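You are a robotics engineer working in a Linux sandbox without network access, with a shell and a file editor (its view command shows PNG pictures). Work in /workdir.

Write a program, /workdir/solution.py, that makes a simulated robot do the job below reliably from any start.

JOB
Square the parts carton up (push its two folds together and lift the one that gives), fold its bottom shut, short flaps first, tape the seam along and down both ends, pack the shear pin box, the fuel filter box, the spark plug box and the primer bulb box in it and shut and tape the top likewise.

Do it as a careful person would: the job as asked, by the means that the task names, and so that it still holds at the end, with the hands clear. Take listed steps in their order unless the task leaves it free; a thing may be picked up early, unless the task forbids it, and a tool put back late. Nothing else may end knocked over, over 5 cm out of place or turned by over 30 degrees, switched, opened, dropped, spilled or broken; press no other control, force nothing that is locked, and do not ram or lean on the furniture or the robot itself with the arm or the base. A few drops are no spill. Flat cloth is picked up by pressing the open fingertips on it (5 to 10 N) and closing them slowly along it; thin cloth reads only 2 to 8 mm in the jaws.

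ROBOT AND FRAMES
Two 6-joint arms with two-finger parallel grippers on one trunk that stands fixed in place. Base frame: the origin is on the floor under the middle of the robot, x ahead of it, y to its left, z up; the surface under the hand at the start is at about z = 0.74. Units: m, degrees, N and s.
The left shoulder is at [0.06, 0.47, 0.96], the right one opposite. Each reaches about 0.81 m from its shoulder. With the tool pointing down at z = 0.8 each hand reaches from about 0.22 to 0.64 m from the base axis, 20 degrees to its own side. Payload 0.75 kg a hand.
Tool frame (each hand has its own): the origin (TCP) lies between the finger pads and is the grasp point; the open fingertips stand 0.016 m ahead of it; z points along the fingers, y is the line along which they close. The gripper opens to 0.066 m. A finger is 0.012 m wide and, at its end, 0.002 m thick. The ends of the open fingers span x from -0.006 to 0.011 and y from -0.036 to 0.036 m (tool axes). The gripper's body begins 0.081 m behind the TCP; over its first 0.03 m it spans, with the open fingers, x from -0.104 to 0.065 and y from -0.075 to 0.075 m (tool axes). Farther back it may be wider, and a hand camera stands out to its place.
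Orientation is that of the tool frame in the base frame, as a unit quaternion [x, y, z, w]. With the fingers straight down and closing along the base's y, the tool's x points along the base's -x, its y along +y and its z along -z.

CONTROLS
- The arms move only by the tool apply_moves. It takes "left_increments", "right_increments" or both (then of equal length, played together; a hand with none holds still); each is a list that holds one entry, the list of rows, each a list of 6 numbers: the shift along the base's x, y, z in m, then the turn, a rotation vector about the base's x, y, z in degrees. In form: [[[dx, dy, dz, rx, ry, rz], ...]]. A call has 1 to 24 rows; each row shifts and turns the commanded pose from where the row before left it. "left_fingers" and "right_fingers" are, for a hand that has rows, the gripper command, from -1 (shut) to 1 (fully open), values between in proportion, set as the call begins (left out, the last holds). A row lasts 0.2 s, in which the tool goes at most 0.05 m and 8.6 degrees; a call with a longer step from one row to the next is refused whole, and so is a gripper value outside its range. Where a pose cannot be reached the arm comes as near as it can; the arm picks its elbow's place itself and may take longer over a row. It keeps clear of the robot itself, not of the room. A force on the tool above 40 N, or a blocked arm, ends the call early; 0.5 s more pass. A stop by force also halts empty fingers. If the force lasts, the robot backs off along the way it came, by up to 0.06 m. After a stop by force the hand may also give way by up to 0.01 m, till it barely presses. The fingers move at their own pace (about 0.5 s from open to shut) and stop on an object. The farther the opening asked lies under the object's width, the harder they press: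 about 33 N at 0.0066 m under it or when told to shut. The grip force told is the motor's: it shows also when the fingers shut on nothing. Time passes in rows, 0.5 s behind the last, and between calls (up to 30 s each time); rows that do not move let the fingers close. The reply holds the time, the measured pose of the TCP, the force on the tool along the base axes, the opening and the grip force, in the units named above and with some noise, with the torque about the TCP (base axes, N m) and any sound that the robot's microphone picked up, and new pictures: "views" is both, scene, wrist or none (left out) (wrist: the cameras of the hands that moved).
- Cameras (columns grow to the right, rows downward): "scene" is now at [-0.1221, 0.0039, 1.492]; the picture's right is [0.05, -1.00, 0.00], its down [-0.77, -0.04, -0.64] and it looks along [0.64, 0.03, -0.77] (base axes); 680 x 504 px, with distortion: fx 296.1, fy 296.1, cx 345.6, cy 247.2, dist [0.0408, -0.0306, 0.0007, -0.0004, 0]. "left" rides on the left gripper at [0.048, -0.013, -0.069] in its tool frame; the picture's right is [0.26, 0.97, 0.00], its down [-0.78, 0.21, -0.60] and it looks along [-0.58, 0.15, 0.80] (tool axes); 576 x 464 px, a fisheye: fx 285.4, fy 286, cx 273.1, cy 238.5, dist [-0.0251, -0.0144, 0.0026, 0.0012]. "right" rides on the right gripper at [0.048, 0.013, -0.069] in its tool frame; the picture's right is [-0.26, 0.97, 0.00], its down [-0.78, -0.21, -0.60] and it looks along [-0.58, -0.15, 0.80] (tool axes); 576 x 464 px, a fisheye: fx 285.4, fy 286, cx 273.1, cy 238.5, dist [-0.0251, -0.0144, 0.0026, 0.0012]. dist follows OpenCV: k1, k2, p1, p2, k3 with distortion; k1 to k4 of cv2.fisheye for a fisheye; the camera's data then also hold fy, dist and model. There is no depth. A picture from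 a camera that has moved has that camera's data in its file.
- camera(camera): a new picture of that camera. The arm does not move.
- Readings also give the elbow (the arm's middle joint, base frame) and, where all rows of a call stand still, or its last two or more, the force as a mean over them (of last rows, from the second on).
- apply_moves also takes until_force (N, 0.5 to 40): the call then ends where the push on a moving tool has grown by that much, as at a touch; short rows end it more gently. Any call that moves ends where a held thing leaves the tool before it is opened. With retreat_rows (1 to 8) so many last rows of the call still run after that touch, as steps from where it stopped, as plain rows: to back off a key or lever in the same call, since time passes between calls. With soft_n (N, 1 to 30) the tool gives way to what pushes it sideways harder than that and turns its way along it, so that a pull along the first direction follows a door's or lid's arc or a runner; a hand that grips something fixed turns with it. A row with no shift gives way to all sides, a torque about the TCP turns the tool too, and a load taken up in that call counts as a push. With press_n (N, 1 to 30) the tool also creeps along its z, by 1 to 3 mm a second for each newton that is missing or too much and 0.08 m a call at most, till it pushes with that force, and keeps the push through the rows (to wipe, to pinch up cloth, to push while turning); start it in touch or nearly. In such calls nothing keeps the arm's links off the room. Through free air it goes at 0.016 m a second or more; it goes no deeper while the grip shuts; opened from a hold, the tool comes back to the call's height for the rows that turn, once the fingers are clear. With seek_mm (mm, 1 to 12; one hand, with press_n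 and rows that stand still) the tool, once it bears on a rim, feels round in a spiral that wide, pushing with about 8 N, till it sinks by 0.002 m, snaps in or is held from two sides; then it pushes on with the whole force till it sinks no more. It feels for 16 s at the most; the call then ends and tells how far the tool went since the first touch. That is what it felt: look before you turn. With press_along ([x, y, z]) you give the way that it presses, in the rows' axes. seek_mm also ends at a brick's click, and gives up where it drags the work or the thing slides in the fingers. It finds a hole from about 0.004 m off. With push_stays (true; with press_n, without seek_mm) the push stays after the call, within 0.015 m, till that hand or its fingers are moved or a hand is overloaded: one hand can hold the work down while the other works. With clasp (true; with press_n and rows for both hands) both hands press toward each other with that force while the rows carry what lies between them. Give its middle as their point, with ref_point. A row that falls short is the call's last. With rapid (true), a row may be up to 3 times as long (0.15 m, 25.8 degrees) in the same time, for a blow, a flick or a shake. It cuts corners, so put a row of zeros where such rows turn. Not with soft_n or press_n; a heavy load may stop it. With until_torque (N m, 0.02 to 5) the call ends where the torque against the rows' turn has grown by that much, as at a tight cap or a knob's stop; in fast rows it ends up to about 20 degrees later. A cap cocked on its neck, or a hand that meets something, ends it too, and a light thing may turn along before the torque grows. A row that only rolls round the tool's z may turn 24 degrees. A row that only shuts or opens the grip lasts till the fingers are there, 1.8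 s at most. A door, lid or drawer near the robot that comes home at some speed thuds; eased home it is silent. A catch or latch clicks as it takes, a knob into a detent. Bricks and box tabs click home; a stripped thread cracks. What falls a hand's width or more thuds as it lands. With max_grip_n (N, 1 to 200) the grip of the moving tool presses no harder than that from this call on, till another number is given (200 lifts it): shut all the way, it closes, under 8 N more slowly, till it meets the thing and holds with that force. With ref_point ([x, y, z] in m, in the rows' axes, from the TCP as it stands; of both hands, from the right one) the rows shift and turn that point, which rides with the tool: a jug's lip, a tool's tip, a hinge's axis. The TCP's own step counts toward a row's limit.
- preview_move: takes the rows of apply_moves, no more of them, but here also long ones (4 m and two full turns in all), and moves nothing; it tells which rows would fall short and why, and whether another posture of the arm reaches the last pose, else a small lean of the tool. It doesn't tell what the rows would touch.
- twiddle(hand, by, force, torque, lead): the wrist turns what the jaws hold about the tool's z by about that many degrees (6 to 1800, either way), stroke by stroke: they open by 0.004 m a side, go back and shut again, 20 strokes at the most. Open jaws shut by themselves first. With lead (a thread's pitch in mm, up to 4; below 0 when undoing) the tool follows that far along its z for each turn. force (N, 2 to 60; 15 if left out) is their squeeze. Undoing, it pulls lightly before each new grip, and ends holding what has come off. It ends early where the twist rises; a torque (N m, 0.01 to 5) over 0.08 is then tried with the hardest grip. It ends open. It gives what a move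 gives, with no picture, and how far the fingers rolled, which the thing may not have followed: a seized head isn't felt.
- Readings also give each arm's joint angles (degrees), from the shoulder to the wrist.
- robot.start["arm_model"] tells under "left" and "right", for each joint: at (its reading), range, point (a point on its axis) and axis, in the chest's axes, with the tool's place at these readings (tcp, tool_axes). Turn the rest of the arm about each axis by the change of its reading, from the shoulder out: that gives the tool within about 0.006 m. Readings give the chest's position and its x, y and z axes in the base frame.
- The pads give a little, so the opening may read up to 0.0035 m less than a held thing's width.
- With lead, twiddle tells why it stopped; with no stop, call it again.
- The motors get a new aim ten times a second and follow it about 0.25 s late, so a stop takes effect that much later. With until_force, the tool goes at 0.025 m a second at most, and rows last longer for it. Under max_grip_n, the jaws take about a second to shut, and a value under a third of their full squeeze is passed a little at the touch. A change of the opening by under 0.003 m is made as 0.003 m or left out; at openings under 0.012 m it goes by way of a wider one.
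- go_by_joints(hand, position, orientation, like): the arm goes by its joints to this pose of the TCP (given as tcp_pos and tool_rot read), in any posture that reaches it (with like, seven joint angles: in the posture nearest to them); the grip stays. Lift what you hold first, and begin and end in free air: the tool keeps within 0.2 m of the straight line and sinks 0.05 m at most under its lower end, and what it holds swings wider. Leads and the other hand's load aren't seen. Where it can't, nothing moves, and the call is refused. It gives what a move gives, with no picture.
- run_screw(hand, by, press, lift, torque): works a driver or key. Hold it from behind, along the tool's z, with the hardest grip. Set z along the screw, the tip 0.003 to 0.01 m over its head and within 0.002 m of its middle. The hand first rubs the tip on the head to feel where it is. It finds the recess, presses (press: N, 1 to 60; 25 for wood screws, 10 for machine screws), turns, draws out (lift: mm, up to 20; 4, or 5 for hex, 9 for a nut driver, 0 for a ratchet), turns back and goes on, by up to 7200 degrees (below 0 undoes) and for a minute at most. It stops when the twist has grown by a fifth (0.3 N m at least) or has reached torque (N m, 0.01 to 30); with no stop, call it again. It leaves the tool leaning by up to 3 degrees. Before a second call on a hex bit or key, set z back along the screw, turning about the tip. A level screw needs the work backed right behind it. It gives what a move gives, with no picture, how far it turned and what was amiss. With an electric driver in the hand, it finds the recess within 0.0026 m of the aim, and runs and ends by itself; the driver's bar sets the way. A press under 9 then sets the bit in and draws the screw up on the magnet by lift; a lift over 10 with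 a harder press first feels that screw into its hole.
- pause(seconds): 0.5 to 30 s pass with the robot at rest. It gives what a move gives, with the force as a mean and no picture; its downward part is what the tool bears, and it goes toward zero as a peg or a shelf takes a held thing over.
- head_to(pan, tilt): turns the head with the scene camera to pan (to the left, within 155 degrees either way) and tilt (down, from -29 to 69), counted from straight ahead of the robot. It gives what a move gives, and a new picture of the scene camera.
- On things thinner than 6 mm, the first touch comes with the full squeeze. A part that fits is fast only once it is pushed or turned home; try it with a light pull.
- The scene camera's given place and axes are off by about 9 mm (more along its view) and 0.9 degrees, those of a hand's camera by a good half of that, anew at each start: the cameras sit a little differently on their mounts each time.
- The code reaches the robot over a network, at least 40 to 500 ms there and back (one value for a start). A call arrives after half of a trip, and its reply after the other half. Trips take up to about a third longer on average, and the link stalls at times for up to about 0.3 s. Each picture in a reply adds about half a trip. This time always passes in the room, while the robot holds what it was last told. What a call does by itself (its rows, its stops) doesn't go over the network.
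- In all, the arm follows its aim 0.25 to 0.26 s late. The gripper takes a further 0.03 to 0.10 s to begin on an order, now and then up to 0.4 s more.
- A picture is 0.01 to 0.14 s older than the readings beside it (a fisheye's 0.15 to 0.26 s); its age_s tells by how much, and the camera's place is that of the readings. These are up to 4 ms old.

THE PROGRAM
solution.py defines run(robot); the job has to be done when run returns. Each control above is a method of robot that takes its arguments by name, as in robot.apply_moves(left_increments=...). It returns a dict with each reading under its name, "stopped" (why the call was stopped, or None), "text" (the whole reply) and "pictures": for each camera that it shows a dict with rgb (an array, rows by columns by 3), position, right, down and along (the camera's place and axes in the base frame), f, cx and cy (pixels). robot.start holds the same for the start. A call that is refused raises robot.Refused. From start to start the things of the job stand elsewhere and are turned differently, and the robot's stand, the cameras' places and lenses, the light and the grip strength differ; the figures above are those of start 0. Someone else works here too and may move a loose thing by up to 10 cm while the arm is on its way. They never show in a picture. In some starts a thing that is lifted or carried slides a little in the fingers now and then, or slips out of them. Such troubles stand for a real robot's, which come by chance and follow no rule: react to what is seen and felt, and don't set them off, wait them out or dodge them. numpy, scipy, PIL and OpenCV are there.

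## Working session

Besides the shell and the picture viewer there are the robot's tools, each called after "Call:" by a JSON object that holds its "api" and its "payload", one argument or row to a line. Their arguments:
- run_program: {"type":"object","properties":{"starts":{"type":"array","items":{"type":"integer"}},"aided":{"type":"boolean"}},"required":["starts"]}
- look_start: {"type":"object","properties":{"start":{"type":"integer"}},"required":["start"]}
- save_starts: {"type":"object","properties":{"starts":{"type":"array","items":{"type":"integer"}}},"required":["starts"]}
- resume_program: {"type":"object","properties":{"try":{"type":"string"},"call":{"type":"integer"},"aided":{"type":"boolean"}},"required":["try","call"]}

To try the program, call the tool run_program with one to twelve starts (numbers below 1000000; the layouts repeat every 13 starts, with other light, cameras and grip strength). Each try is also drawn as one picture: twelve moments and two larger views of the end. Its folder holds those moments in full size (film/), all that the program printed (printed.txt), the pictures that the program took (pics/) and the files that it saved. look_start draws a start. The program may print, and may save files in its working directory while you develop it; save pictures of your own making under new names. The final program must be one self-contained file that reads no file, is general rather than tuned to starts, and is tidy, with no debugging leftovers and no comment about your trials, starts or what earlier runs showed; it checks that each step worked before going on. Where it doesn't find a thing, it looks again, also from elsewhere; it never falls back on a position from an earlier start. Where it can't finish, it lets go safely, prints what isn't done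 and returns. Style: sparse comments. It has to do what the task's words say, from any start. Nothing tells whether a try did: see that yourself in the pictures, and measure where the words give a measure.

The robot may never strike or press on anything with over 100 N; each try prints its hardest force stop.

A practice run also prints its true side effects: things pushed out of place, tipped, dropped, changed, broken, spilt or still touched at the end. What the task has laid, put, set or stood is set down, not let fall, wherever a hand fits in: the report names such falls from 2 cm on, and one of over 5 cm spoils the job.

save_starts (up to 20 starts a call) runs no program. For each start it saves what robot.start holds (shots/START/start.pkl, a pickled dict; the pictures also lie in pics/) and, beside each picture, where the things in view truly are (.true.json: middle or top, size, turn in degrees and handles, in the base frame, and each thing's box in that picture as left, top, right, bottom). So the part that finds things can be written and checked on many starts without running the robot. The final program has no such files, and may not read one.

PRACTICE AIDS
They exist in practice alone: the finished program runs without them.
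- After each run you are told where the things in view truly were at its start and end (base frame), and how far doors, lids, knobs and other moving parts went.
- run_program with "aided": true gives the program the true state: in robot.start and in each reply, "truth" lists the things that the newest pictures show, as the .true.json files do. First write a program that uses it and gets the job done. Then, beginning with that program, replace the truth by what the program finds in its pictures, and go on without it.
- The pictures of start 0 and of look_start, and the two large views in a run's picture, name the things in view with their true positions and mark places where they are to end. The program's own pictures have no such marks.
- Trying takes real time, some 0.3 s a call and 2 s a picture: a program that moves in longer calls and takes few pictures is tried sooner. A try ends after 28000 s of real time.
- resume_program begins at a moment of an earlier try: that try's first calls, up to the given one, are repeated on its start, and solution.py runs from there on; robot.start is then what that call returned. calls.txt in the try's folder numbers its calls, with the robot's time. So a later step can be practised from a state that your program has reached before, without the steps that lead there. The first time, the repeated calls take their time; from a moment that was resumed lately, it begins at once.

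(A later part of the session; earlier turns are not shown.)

```bash
cd /workdir && ./cfg.sh new 0 && cat dev/cfg.json && cat solution.py && cat dev/drive.py && wc -l dev/core.py dev/see.py dev/work.py dev/plan.py dev/job.py
```

```text
{"snap":0}
import sys; sys.path.insert(0,'/workdir/dev')
from drive import run
"""dev driver: CFG file decides where to resume; checkpoints after each step"""
import glob,traceback,sys
from dbg import *
import job,plan,work,see,unfold
from job import *
STRICT.clear()
def f3(c): return f"{c.stance[:3]} ({c.x*1e3:.0f},{c.y*1e3:.0f},{c.yaw:.1f}) a{c.alpha:.0f} s{c.short:.0f} l{c.left:.0f} r{c.right:.0f}"
SAID=[0]
def say(*a):
    log('   >',f'[{BOT[0].api.n}]',*a); SAID[0]+=1
    if SAID[0]>14: raise KeyError('too many retries')
job.print=say
_fc=Scene.fit_carton
BOT=[None]; VERB=[0]
def fit_carton(self,views,guess,*free):
    c,s=_fc(self,views,guess,*free); b=BOT[0]; T=b.api.truth
    g=lambda *ns:'/'.join(f"{T[n]['now']:.0f}" if n in T else '?' for n in ns); e='top' if c.stance=='sitting' else 'bottom'
    log(f'   [{b.api.n}] fit {f3(c)} d({(c.x-guess.x)*1e3:.0f},{(c.y-guess.y)*1e3:.0f},{c.yaw-guess.yaw:.1f}) q{s:.2f} | a{g("left wall")} s{g(f"left {e} flap",f"right {e} flap")} l{g(f"front {e} flap",f"back {e} flap")}') if VERB[0] or 'short' in free or s<.92 or np.hypot(c.x-guess.x,c.y-guess.y)>.008 or abs(c.yaw-guess.yaw)>3 else 0
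    pickle.dump((views,guess,free,c,dict(T)),open(f'fit{b.api.n:04d}.pkl','wb'))
    return c,s
Scene.fit_carton=fit_carton
_it=Job.is_taped
def tabs(scene,views,c):
    a=c.R[:,0]; lid=c.top+.004*Z
    s=lambda f:''.join('#' if k else '.' for k in f)
    return ' '.join([s(scene.tape_on(views,lid+LONG*o-.002*Z,-Z,o,.07)[::2]) for o in (a,-a)]+[f'{scene.tape_on(views,lid-.09*a,a,Z,.18).mean():.2f}'])
def is_taped(self):
    from PIL import Image
    r=_it(self); c=self.scene.carton; pickle.dump((self.views,c,self.scene),open(f'walls{self.api.n}.pkl','wb'))
    log(f'   [{self.api.n}] taped',r,tabs(self.scene,self.views,c),''.join(w[0] for l in self.heard for w in l[7:].split(', '))[-40:]); self.heard.clear()
    Image.fromarray(unfold.unfold(self.views,c)).save(f'walls{self.api.n}.png'); return r
Job.is_taped=is_taped
_sh=Job.see_held
def see_held(self,h,name,inhand):
    look=self.look; got=[]
    self.look=lambda *a: got.extend(look(*a)) or got
    try:
        r=_sh(self,h,name,inhand); d=(r.c-inhand.c)*1e3; w=turn_of(r.R@inhand.R.T)[1]
        if r is inhand or norm(d)>3.5 or abs(w)>4: log(f'   [{self.api.n}] held',name[:5],'unseen' if r is inhand else (d.round(),round(w)))
        return r
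    finally: del self.look; pickle.dump((got,name,inhand,self.scene),open(f'held{self.api.n}.pkl','wb'))
Job.see_held=see_held
_ip=Scene.is_packed
def is_packed(self,name,views,box):
    from PIL import Image
    b=BOT[0]; r=_ip(self,name,views,box); pickle.dump((name,views,box,self),open(f'in{b.api.n}.pkl','wb')); Image.fromarray(views[0].rgb).save(f'in{b.api.n}.png')
    t=b.api.truth.get(name); c=b.api.truth.get('inside')
    if t and c:
        d=(np.array(t['centre'])-np.array(c['top']))@self.carton.R-(box.c-self.carton.c)@self.carton.R
        log(f'   [{b.api.n}] in',name[:5],r,(d[:2]*1e3).round(),round((t['centre'][2]-.74-box.half[2])*1e3),round(wrap(t['yaw']-box.yaw,180)),t.get('tilt',''))
    return r
Scene.is_packed=is_packed
import hashlib,copy as _copy
LOOKS=[]; _look=Robot.look
def look(self,*hands):
    vs=_look(self,*hands); o=[]
    for v in vs: w=_copy.copy(v); w.rgb=hashlib.md5(np.ascontiguousarray(v.rgb)).hexdigest(); o.append(w)
    s=self.scene; LOOKS.append((self.api.n,o,s and (s.carton,s.gun,dict(s.boxes),s.z))); return vs
Robot.look=look
def looks(run):
    """{call: (views, scene)} of an earlier run"""
    from PIL import Image
    d='/workdir/runs/'+run; L,scene=pickle.load(open(d+'/looks.pkl','rb')); pics={}; out={}
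    for f in glob.glob(d+'/pics/*.png'): a=np.array(Image.open(f).convert('RGB')); pics[hashlib.md5(a).hexdigest()]=a
    for n,vs,st in L:
        for v in vs: v.rgb=pics.get(v.rgb)
        s=_copy.copy(scene)
        if st: s.carton,s.gun,s.boxes,s.z=st
        out[n]=vs,s
    return out
def run(robot):
    cfg=json.load(open('/workdir/dev/cfg.json')); b=BOT[0]=Job(Spy(robot)); first=0
    S=int(os.getcwd().split('start')[-1].split('_')[0])
    try: go(b,cfg,S)
    except Exception as e:
        log('FAILED',WHAT[0],'|',e,'|',' < '.join(f'{t.name}:{t.lineno}' for t in traceback.extract_tb(e.__traceback__)[::-1][:6])); shot(b,'fail'); brief(b,'at')
    finally: pickle.dump((LOOKS,b.scene),open('looks.pkl','wb'))
WHAT=['']
def go(b,cfg,S):
    first=0
    FILM[:]=cfg.get('film',[])
    if cfg.get('pre'): exec(cfg['pre'],{**globals(),'b':b,'S':S})
    if cfg.get('cal'):
        d='/workdir/runs/009_start0' if S==0 else f'/workdir/runs/052_start{S}'
        b.arm,b.api.n,b.api.truth,_=pickle.load(open(d+'/ck_cal.pkl','rb'))
        from data import load
        v,T,cal,pts=load(S)
        for h in HANDS: b.arm[h].q=b.arm[h].q-b.arm[h].offset
        b.take_stock(v,cal,pts); first=1; save(b,1)
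    elif cfg.get('run'):
        first=cfg['step']; st,b.api.n,b.api.truth=pickle.load(open(f"/workdir/runs/{cfg['run']}_start{S}/ck{cfg.get('ck',first):02d}.pkl",'rb'))
        b.__dict__.update(st)
        if cfg.get('replan'): exec(cfg['replan'])
    for i,(what,act,*args) in enumerate(b.steps()):
        if i<first: continue
        if i>=cfg.get('stop',99): break
        WHAT[0]=what; act(*args)
        save(b,i+1,what)
        if cfg.get('snap',1) and i>0 and (i>=6 or cfg.get('snap')==2): shot(b,f'{i:02d}')
def shot(b,tag):
    from PIL import Image
    Image.fromarray(b.api.camera(camera='scene')['pictures']['scene']['rgb']).save(f's{b.api.n:04d}_{tag}_scene.png')
def save(b,i,what=''):
    b.call('pause',seconds=.5)
    pickle.dump(({k:v for k,v in b.__dict__.items() if k not in('api','reply','views','put_back')},b.api.n,b.api.truth),open(f'ck{i:02d}.pkl','wb'))
    open('ck.txt','a').write(f"{i}:{b.api.n} "); log(f"ck{i} {b.api.n}") if i in (1,5,7,10,13,15,19,22,24) or VERB[0] else 0
    if i==1:
        P=b.plan; f=lambda p:f'({p[0]:.3f},{p[1]:.3f},{p[2]:.0f})'
        log('   flat',f(P.flat),'fold',f(P.fold),'seal',f(P.seal),'pack',f(P.pack),''.join(h[0] for h in P.packer.values()),'rest',((P.rest.c-b.gun_place.c)[:2]*100).round().astype(int),round(P.rest.yaw),{k:round(float(v),1) for k,v in P.strain.items() if v>.3})
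def once(b):
    p=Job.persist; Job.persist=lambda s,a,d,tries=3,hands=HANDS:p(s,a,d,1 if hands is HANDS else tries,hands)
def trace_tape(b,cams=('left','right')):
    """log every play while the gun is held"""
    import inspect
    from PIL import Image
    play=Robot.play
    def p(self,tracks,*a,**k):
        n0=len(self.heard); play(self,tracks,*a,**k)
        if self is b and any(f.function.startswith('tape') for f in inspect.stack()[1:6]):
            c=b.scene.carton; grip=GUN_GRIP; top=c.top+.002*Z
            o=[]
            for P,R in (b.pose('right'),b.goal('right')):
                r=(P+R@((ROLLER-GRIP)@grip)-top)@c.R; u=(R@grip.T)[:,0]@c.R
                o.append(f"s{r[0]*1e3:.0f} m{r[1]*1e3:.0f} z{r[2]*1e3:.0f} p{np.degrees(np.arctan2(u[2],-u[0])):.0f}")
            l=(b.spot('left',TIP)-top)@c.R
            if 'right' in tracks or VERB[0]: log(f"   [{b.api.n}] {o[0]} | {o[1]} F{np.round(b.reply['right_force']@c.R).astype(int)} w{b.width('right')*1e3:.1f} {' '.join(x[7:] for x in self.heard[n0:])}")
            if cams and 'right' in tracks and abs(int(o[0].split()[0][1:]))<135 and int(o[0].split()[2][1:])<-25:
                vs=b.look(*cams); pickle.dump((vs,c),open(f'tp{b.api.n:04d}.pkl','wb'))
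                for v in vs: Image.fromarray(v.rgb).save(f'tp{b.api.n:04d}_{v.hand}.png')
    Job.play=p
def film(b,name,first=0):
    """a scene picture and the carton's true pose after every play within a motion"""
    import inspect
    play=Robot.play; n=[0]
    def p(self,tracks,*a,**k):
        play(self,tracks,*a,**k)
        if self is b and any(f.function==name for f in inspect.stack(0)[1:6]):
            n[0]+=1
            if n[0]>first:
                shot(b,name); T=b.api.fresh; w=next((T[k] for k in T if k.endswith('wall')),{}); i=T.get('inside',{})
                log(f"   [{b.api.n}]",i.get('top'),i.get('yaw'),np.round(w.get('axis',0),2),*[f"{k[0]}{k.split()[1][0]}{T[k]['now']:.0f}" for k in T if k.endswith('flap') and abs(T[k]['now'])>3],*[f"{h[0]} e{((b.pose(h)[0]-b.goal(h)[0])*1e3).round().astype(int)} w{b.width(h)*1e3:.1f}" for h in tracks])
    Job.play=p
import inspect
_call=Robot.call; FILM=[]
def call(self,name,**k):
    """every call goes to trace.txt; a scene picture after stops and in the motions named in FILM"""
    r=_call(self,name,**k)
    if self is BOT[0] and name!='pause':
        st=[f for f in inspect.stack(0)[1:10] if f.function not in('play','follow','both','move','travel','shift','roll','mind_stop')]
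        where='<'.join(f'{f.function}:{f.lineno}' for f in st[:2]); j=lambda v:','.join(str(int(round(x))) for x in v); o=f"[{self.api.n}] {where}"
        for h in HANDS:
            if h+'_increments' in k or k.get('hand')==h:
                o+=f" |{h[0]} q{j(self.joints(h))} e{j((self.pose(h)[0]-self.goal(h)[0])*1e3)} F{j(r[h+'_force'])} w{self.width(h)*1e3:.1f}"
        o+=' '+' '.join(l[7:] for l in r['text'].splitlines() if l.startswith('heard'))
        odd=r['stopped'] or 'out of reach' in r['text']
        if odd: log('     ',o)
        if odd or st[0].function in FILM and self.scene.carton.stance in FILM:
            shot(self,st[0].function); T=self.api.fresh; i=T.get('inside',{})
            o+=f" || {i.get('top')} {i.get('yaw')} "+' '.join(f"{k[0]}{k.split()[1][0]}{T[k]['now']:.0f}" for k in T if k.endswith('flap') and abs(T[k]['now'])>3 and (k.split()[1]=='top')==(self.scene.carton.stance=='sitting'))
        open('trace.txt','a').write(o+'\n')
    return r
Robot.call=call
  494 dev/core.py
  436 dev/see.py
  623 dev/work.py
  300 dev/plan.py
  308 dev/job.py
 2161 total
```

Call:
{"api": "run_program", "payload": {
  "starts": [3,5,6,9],
  "aided": true
}}

```text
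start 3: the program ran to its end; ended at 593 s after 323 calls; force stops 3, the hardest at 41 N; side effects: none; picture: runs/091_start3/film.png
truly, at the start (base frame, m): shear pin box middle [0.591, -0.161, 0.752], turned -71.0 degrees; parts carton inside top [0.491, 0.099, 0.813], turned 75.0 degrees; fuel filter box middle [0.273, 0.28, 0.758], turned -36.0 degrees; spark plug box middle [0.247, 0.132, 0.753], turned -24.0 degrees; primer bulb box middle [0.655, 0.09, 0.756], turned 6.0 degrees; parts carton back top flap middle [0.405, 0.267, 0.751], turned to 0.0 degrees (shut 90.0, open 0.0); parts carton back wall middle [0.486, 0.245, 0.751], turned to 178.0 degrees (shut 90.0, open 0.0); parts carton front top flap middle [0.369, 0.132, 0.742], turned to 0.0 degrees (shut 90.0, open 0.0); parts carton back bottom flap middle [0.567, 0.224, 0.751], turned to 0.0 degrees (shut 90.0, open 0.0); parts carton left top flap middle [0.365, 0.101, 0.748], turned to 0.0 degrees (shut 90.0, open 0.0); parts carton left wall middle [0.442, 0.081, 0.748], turned to 2.0 degrees (shut 90.0, open 0.0); parts carton left bottom flap middle [0.519, 0.06, 0.748], turned to 0.0 degrees (shut 90.0, open 0.0); leaflet middle [0.7, 0.438, 0.873], turned -31.0 degrees
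truly, at the end (base frame, m): parts carton middle [0.447, 0.035, 0.742], turned -89.0 degrees; parts carton inside top [0.405, 0.034, 0.813], turned -89.0 degrees; primer bulb box middle [0.294, 0.607, 0.756], turned 31.0 degrees; parts carton left bottom flap middle [0.366, 0.063, 0.748], turned to 0.4 degrees (shut 90.0, open 0.0); parts carton right bottom flap middle [0.371, -0.137, 0.744], turned to -0.1 degrees (shut 90.0, open 0.0); parts carton back bottom flap middle [0.367, -0.107, 0.75], turned to 0.5 degrees (shut 90.0, open 0.0); parts carton left wall middle [0.446, 0.065, 0.748], turned to 2.0 degrees (shut 90.0, open 0.0); parts carton front bottom flap middle [0.363, 0.033, 0.742], turned to 0.0 degrees (shut 90.0, open 0.0); parts carton back wall middle [0.45, -0.105, 0.751], turned to 178.0 degrees (shut 90.0, open 0.0); parts carton left top flap middle [0.526, 0.067, 0.748], turned to 0.4 degrees (shut 90.0, open 0.0); parts carton front top flap middle [0.531, 0.037, 0.742], turned to -0.0 degrees (shut 90.0, open 0.0); parts carton back top flap middle [0.534, -0.103, 0.75], turned to 0.4 degrees (shut 90.0, open 0.0); red tape gun middle [0.685, -0.248, 0.769], turned -10.0 degrees
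truly, parts that move: parts carton back top flap turns from 90 (shut) to 0 (open) degrees: 0 at the start, 0 to 0.6 on the way, 0.4 at the end; parts carton back wall turns from 90 (shut) to 0 (open) degrees: 178 at the start, 178 to 178 on the way, 178 at the end; parts carton front top flap turns from 90 (shut) to 0 (open) degrees: 0 at the start, 0 to 0 on the way, -0 at the end; parts carton back bottom flap turns from 90 (shut) to 0 (open) degrees: 0 at the start, 0 to 0.6 on the way, 0.5 at the end; parts carton left top flap turns from 90 (shut) to 0 (open) degrees: 0 at the start, 0 to 0.4 on the way, 0.4 at the end; parts carton left wall turns from 90 (shut) to 0 (open) degrees: 2 at the start, 2 to 2 on the way, 2 at the end; parts carton left bottom flap turns from 90 (shut) to 0 (open) degrees: 0 at the start, 0 to 0.5 on the way, 0.4 at the end; parts carton front bottom flap turns from 90 (shut) to 0 (open) degrees: 0 at the start, -0.1 to 0 on the way, 0 at the end

start 5: the program ran to its end; ended at 1359 s after 711 calls; force stops 0; side effects: none; picture: runs/091_start5/film.png
truly, at the start (base frame, m): parts carton middle [0.328, -0.05, 0.742], turned -83.0 degrees; shear pin box middle [0.329, -0.326, 0.752], turned 30.0 degrees; parts carton inside top [0.286, -0.055, 0.813], turned -83.0 degrees; fuel filter box middle [0.552, 0.014, 0.758], turned 143.0 degrees; spark plug box middle [0.337, 0.166, 0.753], turned -57.0 degrees; primer bulb box middle [0.56, -0.271, 0.756], turned 113.0 degrees; parts carton right top flap middle [0.428, -0.209, 0.744], turned to -0.0 degrees (shut 90.0, open 0.0); parts carton left wall middle [0.324, -0.02, 0.748], turned to 2.0 degrees (shut 90.0, open 0.0); parts carton right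 wall middle [0.348, -0.219, 0.744], turned to 2.0 degrees (shut 90.0, open 0.0); parts carton left top flap middle [0.404, -0.011, 0.748], turned to 0.0 degrees (shut 90.0, open 0.0); red tape gun middle [0.456, -0.523, 0.769], turned 17.0 degrees; parts carton back top flap middle [0.428, -0.179, 0.751], turned to 0.0 degrees (shut 90.0, open 0.0); parts carton back wall middle [0.345, -0.189, 0.751], turned to 178.0 degrees (shut 90.0, open 0.0); parts carton front top flap middle [0.411, -0.04, 0.742], turned to 0.0 degrees (shut 90.0, open 0.0); parts carton left bottom flap middle [0.245, -0.03, 0.748], turned to 0.0 degrees (shut 90.0, open 0.0); parts carton right bottom flap middle [0.269, -0.229, 0.744], turned to -0.0 degrees (shut 90.0, open 0.0)
truly, at the end (base frame, m): parts carton middle [0.401, -0.002, 0.79], turned -20.0 degrees; parts carton back top flap middle [0.368, -0.105, 0.838], turned to 90.4 degrees (shut 90.0, open 0.0); parts carton back wall middle [0.356, -0.139, 0.79], turned to 92.4 degrees (shut 90.0, open 0.0); parts carton left top flap middle [0.316, -0.046, 0.83], turned to 97.2 degrees (shut 90.0, open 0.0); parts carton front top flap middle [0.388, -0.036, 0.838], turned to 90.6 degrees (shut 90.0, open 0.0); red tape gun middle [0.461, -0.526, 0.769], turned 16.0 degrees; parts carton left wall middle [0.283, -0.035, 0.79], turned to 87.6 degrees (shut 90.0, open 0.0)
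truly, parts that move: parts carton right top flap turns from 90 (shut) to 0 (open) degrees: -0 at the start, -0 to 161.7 on the way, 94.2 at the end; parts carton left wall turns from 90 (shut) to 0 (open) degrees: 2 at the start, 2 to 135 on the way, 87.6 at the end; parts carton right wall turns from 90 (shut) to 0 (open) degrees: 2 at the start, 2 to 135 on the way, 87.6 at the end; parts carton left top flap turns from 90 (shut) to 0 (open) degrees: 0 at the start, -1.4 to 162.4 on the way, 97.2 at the end; parts carton back top flap turns from 90 (shut) to 0 (open) degrees: 0 at the start, -96.3 to 90.6 on the way, 90.4 at the end; parts carton back wall turns from 90 (shut) to 0 (open) degrees: 178 at the start, 45 to 178 on the way, 92.4 at the end; parts carton front top flap turns from 90 (shut) to 0 (open) degrees: 0 at the start, -98.9 to 90.6 on the way, 90.6 at the end; parts carton left bottom flap turns from 90 (shut) to 0 (open) degrees: 0 at the start, 0 to 162.2 on the way, 89.7 at the end

start 6: the program ran to its end; ended at 601 s after 353 calls; force stops 3, the hardest at 40 N; side effects: none; picture: runs/091_start6/film.png
truly, at the start (base frame, m): parts carton middle [0.427, 0.18, 0.742], turned -54.0 degrees; shear pin box middle [0.59, -0.153, 0.752], turned 38.0 degrees; parts carton inside top [0.393, 0.155, 0.813], turned -54.0 degrees; fuel filter box middle [0.319, 0.352, 0.758], turned 62.0 degrees; spark plug box middle [0.252, 0.276, 0.753], turned -26.0 degrees; primer bulb box middle [0.637, -0.066, 0.756], turned 137.0 degrees; leaflet middle [0.611, 0.35, 0.873], turned -58.0 degrees; parts carton left top flap middle [0.474, 0.251, 0.748], turned to 0.0 degrees (shut 90.0, open 0.0); parts carton left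 wall middle [0.409, 0.204, 0.748], turned to 2.0 degrees (shut 90.0, open 0.0); parts carton front top flap middle [0.495, 0.229, 0.742], turned to 0.0 degrees (shut 90.0, open 0.0); parts carton left bottom flap middle [0.344, 0.158, 0.748], turned to 0.0 degrees (shut 90.0, open 0.0); parts carton front bottom flap middle [0.359, 0.131, 0.742], turned to 0.0 degrees (shut 90.0, open 0.0); parts carton back top flap middle [0.577, 0.115, 0.751], turned to 0.0 degrees (shut 90.0, open 0.0); parts carton back wall middle [0.508, 0.066, 0.751], turned to 178.0 degrees (shut 90.0, open 0.0)
truly, at the end (base frame, m): parts carton middle [0.448, 0.088, 0.742], turned -88.0 degrees; shear pin box middle [0.303, 0.536, 0.752], turned 15.0 degrees; parts carton inside top [0.406, 0.086, 0.814], turned -88.0 degrees; fuel filter box middle [0.319, 0.352, 0.758], turned 62.0 degrees; spark plug box middle [0.288, 0.646, 0.753], turned 37.0 degrees; primer bulb box middle [0.212, 0.7, 0.756], turned -120.0 degrees; parts carton left bottom flap middle [0.367, 0.115, 0.748], turned to 0.2 degrees (shut 90.0, open 0.0); parts carton front bottom flap middle [0.364, 0.085, 0.742], turned to -0.0 degrees (shut 90.0, open 0.0); parts carton right bottom flap middle [0.374, -0.085, 0.744], turned to -0.1 degrees (shut 90.0, open 0.0); parts carton left wall middle [0.447, 0.118, 0.748], turned to 2.0 degrees (shut 90.0, open 0.0); parts carton back bottom flap middle [0.369, -0.055, 0.75], turned to 0.6 degrees (shut 90.0, open 0.0); parts carton right wall middle [0.454, -0.083, 0.744], turned to 2.0 degrees (shut 90.0, open 0.0); parts carton back wall middle [0.453, -0.052, 0.751], turned to 178.0 degrees (shut 90.0, open 0.0); parts carton left top flap middle [0.527, 0.12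, 0.748], turned to 0.4 degrees (shut 90.0, open 0.0); parts carton front top flap middle [0.532, 0.09, 0.742], turned to 0.0 degrees (shut 90.0, open 0.0); parts carton back top flap middle [0.537, -0.049, 0.75], turned to 0.5 degrees (shut 90.0, open 0.0)
truly, parts that move: parts carton left top flap turns from 90 (shut) to 0 (open) degrees: 0 at the start, 0 to 0.4 on the way, 0.4 at the end; parts carton left wall turns from 90 (shut) to 0 (open) degrees: 2 at the start, 2 to 2.1 on the way, 2 at the end; parts carton front top flap turns from 90 (shut) to 0 (open) degrees: 0 at the start, 0 to 0 on the way, 0 at the end; parts carton left bottom flap turns from 90 (shut) to 0 (open) degrees: 0 at the start, -0.1 to 0.2 on the way, 0.2 at the end; parts carton front bottom flap turns from 90 (shut) to 0 (open) degrees: 0 at the start, 0 to 0.4 on the way, -0 at the end; parts carton back top flap turns from 90 (shut) to 0 (open) degrees: 0 at the start, 0 to 0.5 on the way, 0.5 at the end; parts carton back wall turns from 90 (shut) to 0 (open) degrees: 178 at the start, 178 to 178 on the way, 178 at the end; parts carton back bottom flap turns from 90 (shut) to 0 (open) degrees: 0 at the start, 0 to 0.6 on the way, 0.6 at the end

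start 9: the program ran to its end; ended at 1355 s after 675 calls; force stops 0; side effects: none; picture: runs/091_start9/film.png
truly, at the start (base frame, m): shear pin box middle [0.427, -0.303, 0.752], turned 16.0 degrees; parts carton inside top [0.311, 0.027, 0.813], turned -90.0 degrees; fuel filter box middle [0.4, 0.253, 0.758], turned 55.0 degrees; spark plug box middle [0.258, 0.228, 0.753], turned -7.0 degrees; primer bulb box middle [0.287, -0.301, 0.756], turned 102.0 degrees; parts carton back wall middle [0.352, -0.113, 0.751], turned to 178.0 degrees (shut 90.0, open 0.0); parts carton back bottom flap middle [0.268, -0.112, 0.751], turned to 0.0 degrees (shut 90.0, open 0.0); parts carton back top flap middle [0.436, -0.113, 0.751], turned to 0.0 degrees (shut 90.0, open 0.0); parts carton left bottom flap middle [0.273, 0.058, 0.748], turned to 0.0 degrees (shut 90.0, open 0.0); parts carton front bottom flap middle [0.269, 0.028, 0.742], turned to 0.0 degrees (shut 90.0, open 0.0); parts carton left wall middle [0.353, 0.057, 0.748], turned to 2.0 degrees (shut 90.0, open 0.0); parts carton front top flap middle [0.436, 0.027, 0.742], turned to 0.0 degrees (shut 90.0, open 0.0); parts carton left top flap middle [0.433, 0.057, 0.748], turned to 0.0 degrees (shut 90.0, open 0.0); leaflet middle [0.644, 0.036, 0.873], turned -103.0 degrees; red tape gun middle [0.494, -0.417, 0.769], turned 2.0 degrees
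truly, at the end (base frame, m): parts carton middle [0.394, 0.038, 0.79], turned -24.0 degrees; parts carton back top flap middle [0.351, -0.061, 0.837], turned to 90.9 degrees (shut 90.0, open 0.0); parts carton back wall middle [0.337, -0.094, 0.79], turned to 90.1 degrees (shut 90.0, open 0.0); red tape gun middle [0.496, -0.414, 0.769], turned 2.0 degrees; parts carton front top flap middle [0.38, 0.005, 0.837], turned to 91.0 degrees (shut 90.0, open 0.0); parts carton left top flap middle [0.304, -0.001, 0.828], turned to 99.6 degrees (shut 90.0, open 0.0); parts carton left wall middle [0.272, 0.013, 0.79], turned to 89.9 degrees (shut 90.0, open 0.0)
truly, parts that move: parts carton back wall turns from 90 (shut) to 0 (open) degrees: 178 at the start, 45 to 178 on the way, 90.1 at the end; parts carton back bottom flap turns from 90 (shut) to 0 (open) degrees: 0 at the start, -16.3 to 90.7 on the way, 90 at the end; parts carton back top flap turns from 90 (shut) to 0 (open) degrees: 0 at the start, -95.9 to 91 on the way, 90.9 at the end; parts carton left bottom flap turns from 90 (shut) to 0 (open) degrees: 0 at the start, 0 to 159.9 on the way, 89.7 at the end; parts carton front bottom flap turns from 90 (shut) to 0 (open) degrees: 0 at the start, 0 to 90.7 on the way, 90 at the end; parts carton left wall turns from 90 (shut) to 0 (open) degrees: 2 at the start, 2 to 135 on the way, 89.9 at the end; parts carton front top flap turns from 90 (shut) to 0 (open) degrees: 0 at the start, -97.1 to 91 on the way, 91 at the end; parts carton left top flap turns from 90 (shut) to 0 (open) degrees: 0 at the start, -1.4 to 162 on the way, 99.6 at the end
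```

```bash
cd /workdir && cat dev/job.py
```

```text
from plan import *

# ---------------------------------------------------------------- the job


class Job(Motions):
    """The steps in their order, each looked at before and after, and tried again where it has not worked."""
    plan = gun_place = last_seen = None

    def steps(self):
        return [('finding the things', self.get_ready),
                *((f'laying the {name} aside', self.park, name) for name in BOXES),
                ('laying the tape gun ready', lambda: self.bring_gun(self.plan.rest, .018, 6)),
                ('drawing the flat carton up', self.line_up),
                ('squaring the carton', self.open_up),
                ('standing the carton up', self.stand_up),
                ('making the carton stay square', self.true_up),
                ('folding the short bottom flaps', self.shut_short),
                ('turning the carton for taping', self.turn_round),
                ('shutting and taping the bottom', self.seal),
                ('turning the carton over', lambda: self.carry(self.plan.pack)),
                ('spreading the top flaps', self.spread),
                *((f'packing the {name}', self.pack, name) for name in BOXES),
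                ('moving the carton for taping', lambda: self.carry(self.plan.seal)),
                ('folding the short top flaps', self.shut_short),
                ('shutting and taping the top', self.seal),
                ('putting the tape gun back', lambda: self.bring_gun(self.gun_place, .028, 14)),
                ('taking the hands away', self.go_home, *HANDS)]

    def persist(self, act, done, tries=3, hands=HANDS):
        for _ in range(tries):
            trouble = 'it does not come out right'
            try:
                act()
            except Failed as failure:
                trouble = str(failure)
                self.withdraw(*hands)
            if done():
                return
            print('not yet:', trouble)
        raise Failed(trouble)

    def ensure(self, done, act, tries=3, hands=HANDS):
        if not done():
            self.persist(act, done, tries, hands)

    def rise(self, h):
        """Straight up out of whatever the hand is in; then the controller's aim is taken up anew."""
        arm = self.arm[h]
        for _ in range(3):
            p, R = self.goal(h)
            up = p + np.clip(self.scene.z + .3 + .1 * (h == 'right' and self.scene.handled == 'tape gun') - p[2], .02, .2) * Z
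            try:
                if margin(inverse(h, up, R, arm.q)) > 0:
                    self.move(h, up)
                else:
                    self.play(self.between({h: arm.q}, {h: arm.q - vec(0, 18, 0, 0, 0, 0)}))
                return self.anchor(h, arm.q)
            except Failed:
                pass

    def withdraw(self, *hands):
        """After a mishap: get clear, and put back what is still held."""
        self.call('pause', seconds=1.5)
        with suppress(Stopped):
            self.play({h: [self.joints(h)] for h in hands}, hold=3)
        for h in hands[::-1]:
            put_back = self.put_back.get(h)
            if put_back and len(self.held[h]) and self.width(h) > .012:
                try:
                    put_back()
                    continue
                except Failed:
                    pass
            self.holds_nothing(h)
            with suppress(Stopped):
                self.let_go(h, to=opening(self.width(h) + .03))
            self.rise(h)
        self.scene.handled = None

    def pick_box(self, hand, name, box, R):
        inhand = self.take_box(hand, name, box, R)

        def put_back():
            self.rise(hand)
            self.lay_box(hand, name, inhand, self.scene.boxes[name])

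        self.put_back[hand] = put_back
        return inhand

    def lay_box(self, hand, name, inhand, to):
        p, R = self.holding(inhand, to)
        self.travel({hand: (p + HOVER * Z, R)}, hold=0)
        self.put_box(hand, name, self.see_held(hand, name, inhand), to, .05)

    def search(self, find, what, near, views=None, hands=HANDS):
        """Look for a thing where it is expected, then from other sides, then all over the table."""
        def look_at(target, dip=50):
            views = self.watch(target, hands, dip)
            return find(views) if views else None

        found = views and find(views) or look_at(near) or look_at(near, 70)
        for x, y in product((.38, .58), (-.35, 0, .35)):
            if not found:
                glimpse = look_at(vec(x, y, self.scene.z))
                found = glimpse and look_at(glimpse.c)
        self.expect(found, f'the {what} is not found')
        return found

    def see_box(self, name, views=None):
        was = self.scene.boxes.get(name)
        near = was.c if was else vec(.45, 0, self.scene.z)
        self.scene.boxes[name] = self.search(lambda views: self.scene.find_box(name, views), name, near, views, self.facing(near))
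        return self.scene.boxes[name]

    def see_held(self, hand, name, inhand):
        view, = self.look(hand)
        p, R = view.tool
        seen = self.scene.find_held(name, view, Block(p + R @ inhand.c, R @ inhand.R, inhand.half))
        if not seen:
            return inhand
        return replace(inhand, c=inhand.c + ((seen.c - p) @ R - inhand.c) * (1, 0, .5))

    def facing(self, point):
        return [h for h in HANDS if SIDE[h] * point[1] > -.15]

    def see_gun(self, views=None):
        near = self.scene.gun or self.plan and self.plan.rest
        self.scene.gun = self.search(self.scene.find_gun, 'tape gun', near.c if near else vec(.45, -.35, self.scene.z),
                                     views, ['right'])
        return self.scene.gun

    def gun_is_there(self):
        gun = self.scene.gun
        seen = self.scene.fit_gun(self.look('right'), (*gun.c[:2], gun.yaw))
        return seen and seen.near(gun, .008, 4)

    def see_carton(self, *free, hands=HANDS):
        """The carton as it should be now, or else as it was when last seen."""
        def find(views):
            carton, share = self.scene.fit_carton(views, self.scene.carton, *free)
            guesses = [(carton,), (self.last_seen,), (replace(carton, left=30, right=30), 'left', 'right')]
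            for guess in guesses[:2 + (carton.stance != 'lying')]:
                if share < .93:
                    carton, share = max((carton, share), self.scene.fit_carton(views, *guess, *free), key=lambda f: f[1])
            self.views = views
            return carton if share > .88 else None

        self.scene.carton = self.last_seen = self.search(find, 'carton', self.scene.carton.c, None, hands)
        return self.scene.carton

    def is_taped(self):
        self.carton_is(left=90, right=90)
        carton = self.see_carton()
        a, lid = carton.R[:, 0], carton.top + .004 * Z
        for out in (a, -a):
            self.views += self.face(lid + LONG * out - .03 * Z, out)
        ends = [self.scene.tape_on(self.views, lid + LONG * out - .01 * Z, -Z, out, .026).mean() for out in (a, -a)]
        return min(ends) > .8 and self.scene.tape_on(self.views, lid - .088 * a, a, Z, .176).mean() > .9

    def get_ready(self):
        views = survey(self)
        self.take_stock(views, *calibrate(views))

    def take_stock(self, views, calibration, points):
        for h, (offset, mount) in zip(HANDS, calibration):
            arm = self.arm[h]
            arm.offset, arm.mount, arm.q = offset, mount, arm.q + offset
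        scene = self.scene = Scene(views, points)
        scene.carton = self.search(scene.find_flat, 'flat carton', vec(.4, 0, scene.z), views)
        scene.z, self.last_seen = scene.carton.table, scene.carton
        self.gun_place = self.see_gun(views)
        for name in BOXES:
            self.see_box(name, views)
        self.plan = Plan(scene)

    def box_below(self, hand, name):
        was, seen = self.scene.boxes[name], self.scene.find_box(name, self.look(hand))
        self.expect(seen, f'the {name} has been moved')
        alike = [b for b in seen.quarters() if (b.half[0] > b.half[1]) == (was.half[0] > was.half[1])]
        self.scene.boxes[name] = max(alike, key=lambda b: b.R[:, 0] @ was.R[:, 0])
        return self.scene.boxes[name]

    def packing_grip(self, name, carton):
        hand, box = self.plan.packer[name], self.scene.boxes[name]
        to, R = slot(carton, self.plan.packer, name, box.half)
        grips = [(0, (hand, name, b, b.R @ to.R.T @ R)) for b in (box, box.turned(180)) if not box.upright]
        return best(self.scene, taking, grips, .5)

    def park(self, name):
        """Lay a box where it is out of the way and can be taken as it is to lie in the carton."""
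        def parked():
            box = self.see_box(name)
            return self.plan.parking(self.scene, name, box.c[None])[0] > -.006 and self.packing_grip(name, self.plan.open_carton)

        def shift():
            hand, _, box, R, to = self.plan.shift(self.scene, name)
            self.lay_box(hand, name, self.pick_box(hand, name, box, R), to)

        self.ensure(parked, shift, 5)

    def bring_gun(self, to, *within):
        self.ensure(lambda: self.see_gun().near(to, *within), lambda: self.drag_gun(*next_drag(self.scene, to)), 6, ['right'])

    def line_up(self):
        x, y, yaw = self.plan.flat

        def stroke():
            flat = self.scene.carton
            twist = np.clip(wrap(yaw - flat.yaw), -60, 60)
            ways = [(0, (HANDS, x, y, flat.yaw + twist)), (1, (HANDS, x, y, flat.yaw))]
            ways += [(2, ([h], (x + flat.x) / 2, (y + flat.y) / 2, flat.yaw)) for h in HANDS]
            chosen = best(self.scene, Motions.slide, ways)
            self.expect(chosen, 'the flat carton is out of reach')
            self.slide(*chosen)

        self.ensure(lambda: self.see_carton().near(self.plan.flat), stroke, 8)

    def open_up(self):
        def square():
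            if self.scene.carton.alpha < 10:
                self.line_up()
            self.square()

        self.persist(square, lambda: self.see_carton('alpha').alpha > 35)

    def stand_up(self):
        self.persist(lambda: self.stand(*self.plan.fold[:2]), lambda: self.see_carton('alpha').stance == 'standing')

    def true_up(self):
        self.persist(lambda: self.shear(*self.plan.fold), lambda: self.see_carton('alpha').alpha > 82)
        self.carton_is(alpha=90)

    def shut_short(self):
        self.persist(self.fold_short, lambda: self.see_carton('short', 'left', 'right').short > 50)

    def turn_round(self):
        self.persist(lambda: self.turn_by_flap(*self.plan.seal), lambda: self.see_carton('left', 'right').near(self.plan.seal))

    def seal(self):
        def lay_down():
            self.rise('right')
            self.lay_gun(self.plan.rest)

        def take_gun():
            self.bring_gun(self.plan.rest, .03, 12)
            self.put_back['right'] = lay_down
            self.take_gun()

        def shut_and_tape():
            nonlocal whole
            if not self.scene.carton.near(self.plan.seal, .025, 10):
                self.carry(self.plan.seal, self.scene.carton.stance)
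            self.fold_long()
            carton = self.see_carton(hands=['right'])
            self.expect(carton.near(self.plan.seal, .035, 14) and min(carton.left, carton.right) > 70, 'the long flaps are not shut')
            self.persist(take_gun, lambda: len(self.held['right']), 4, ['right'])
            whole |= self.tape()
            self.lay_gun(self.plan.rest)
            self.leave_lid()

        whole = False
        self.persist(shut_and_tape, lambda: self.is_taped() and whole, 4)

    def carry(self, place, stance='sitting'):
        self.persist(lambda: self.clasp(*place, flip=self.scene.carton.stance != stance),
                     lambda: self.see_carton('left', 'right').near(place) and self.scene.carton.stance == stance)

    def spread(self):
        self.persist(self.splay, lambda: max(self.see_carton('left', 'right').left, self.scene.carton.right) < -25)

    def pack(self, name):
        hand = self.plan.packer[name]

        def put_in():
            carton = self.scene.carton
            self.see_box(name)
            if not self.packing_grip(name, carton):
                self.park(name)
            inhand = self.pick_box(*self.packing_grip(name, carton))
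            to = slot(carton, self.plan.packer, name, inhand.half)[0]
            self.shift(hand, .04 * Z, hold=0)
            self.travel({hand: over_slot(carton, to, *self.holding(inhand, to))})
            self.put_box(hand, name, self.see_held(hand, name, inhand), to, headroom(carton, to))

        def is_in():
            to = slot(self.scene.carton, self.plan.packer, name, self.scene.boxes[name].half)[0]
            views = self.watch(self.scene.carton.c, [hand], 74, .3)
            self.see_carton('left', 'right')
            return self.scene.is_packed(name, views + self.views, to)

        self.persist(put_in, is_in)
        del self.scene.boxes[name]


def run(robot):
    job = Job(robot)
    steps = job.steps()
    for k, (what, act, *args) in enumerate(steps):
        try:
            act(*args)
        except Exception as trouble:
            print(f'stopped while {what}: {trouble}')
            print('not done:', '; '.join(step[0] for step in steps[k:]))
            with suppress(Exception):
                job.withdraw(*HANDS)
            return
    print('the carton is packed, shut and taped')
```

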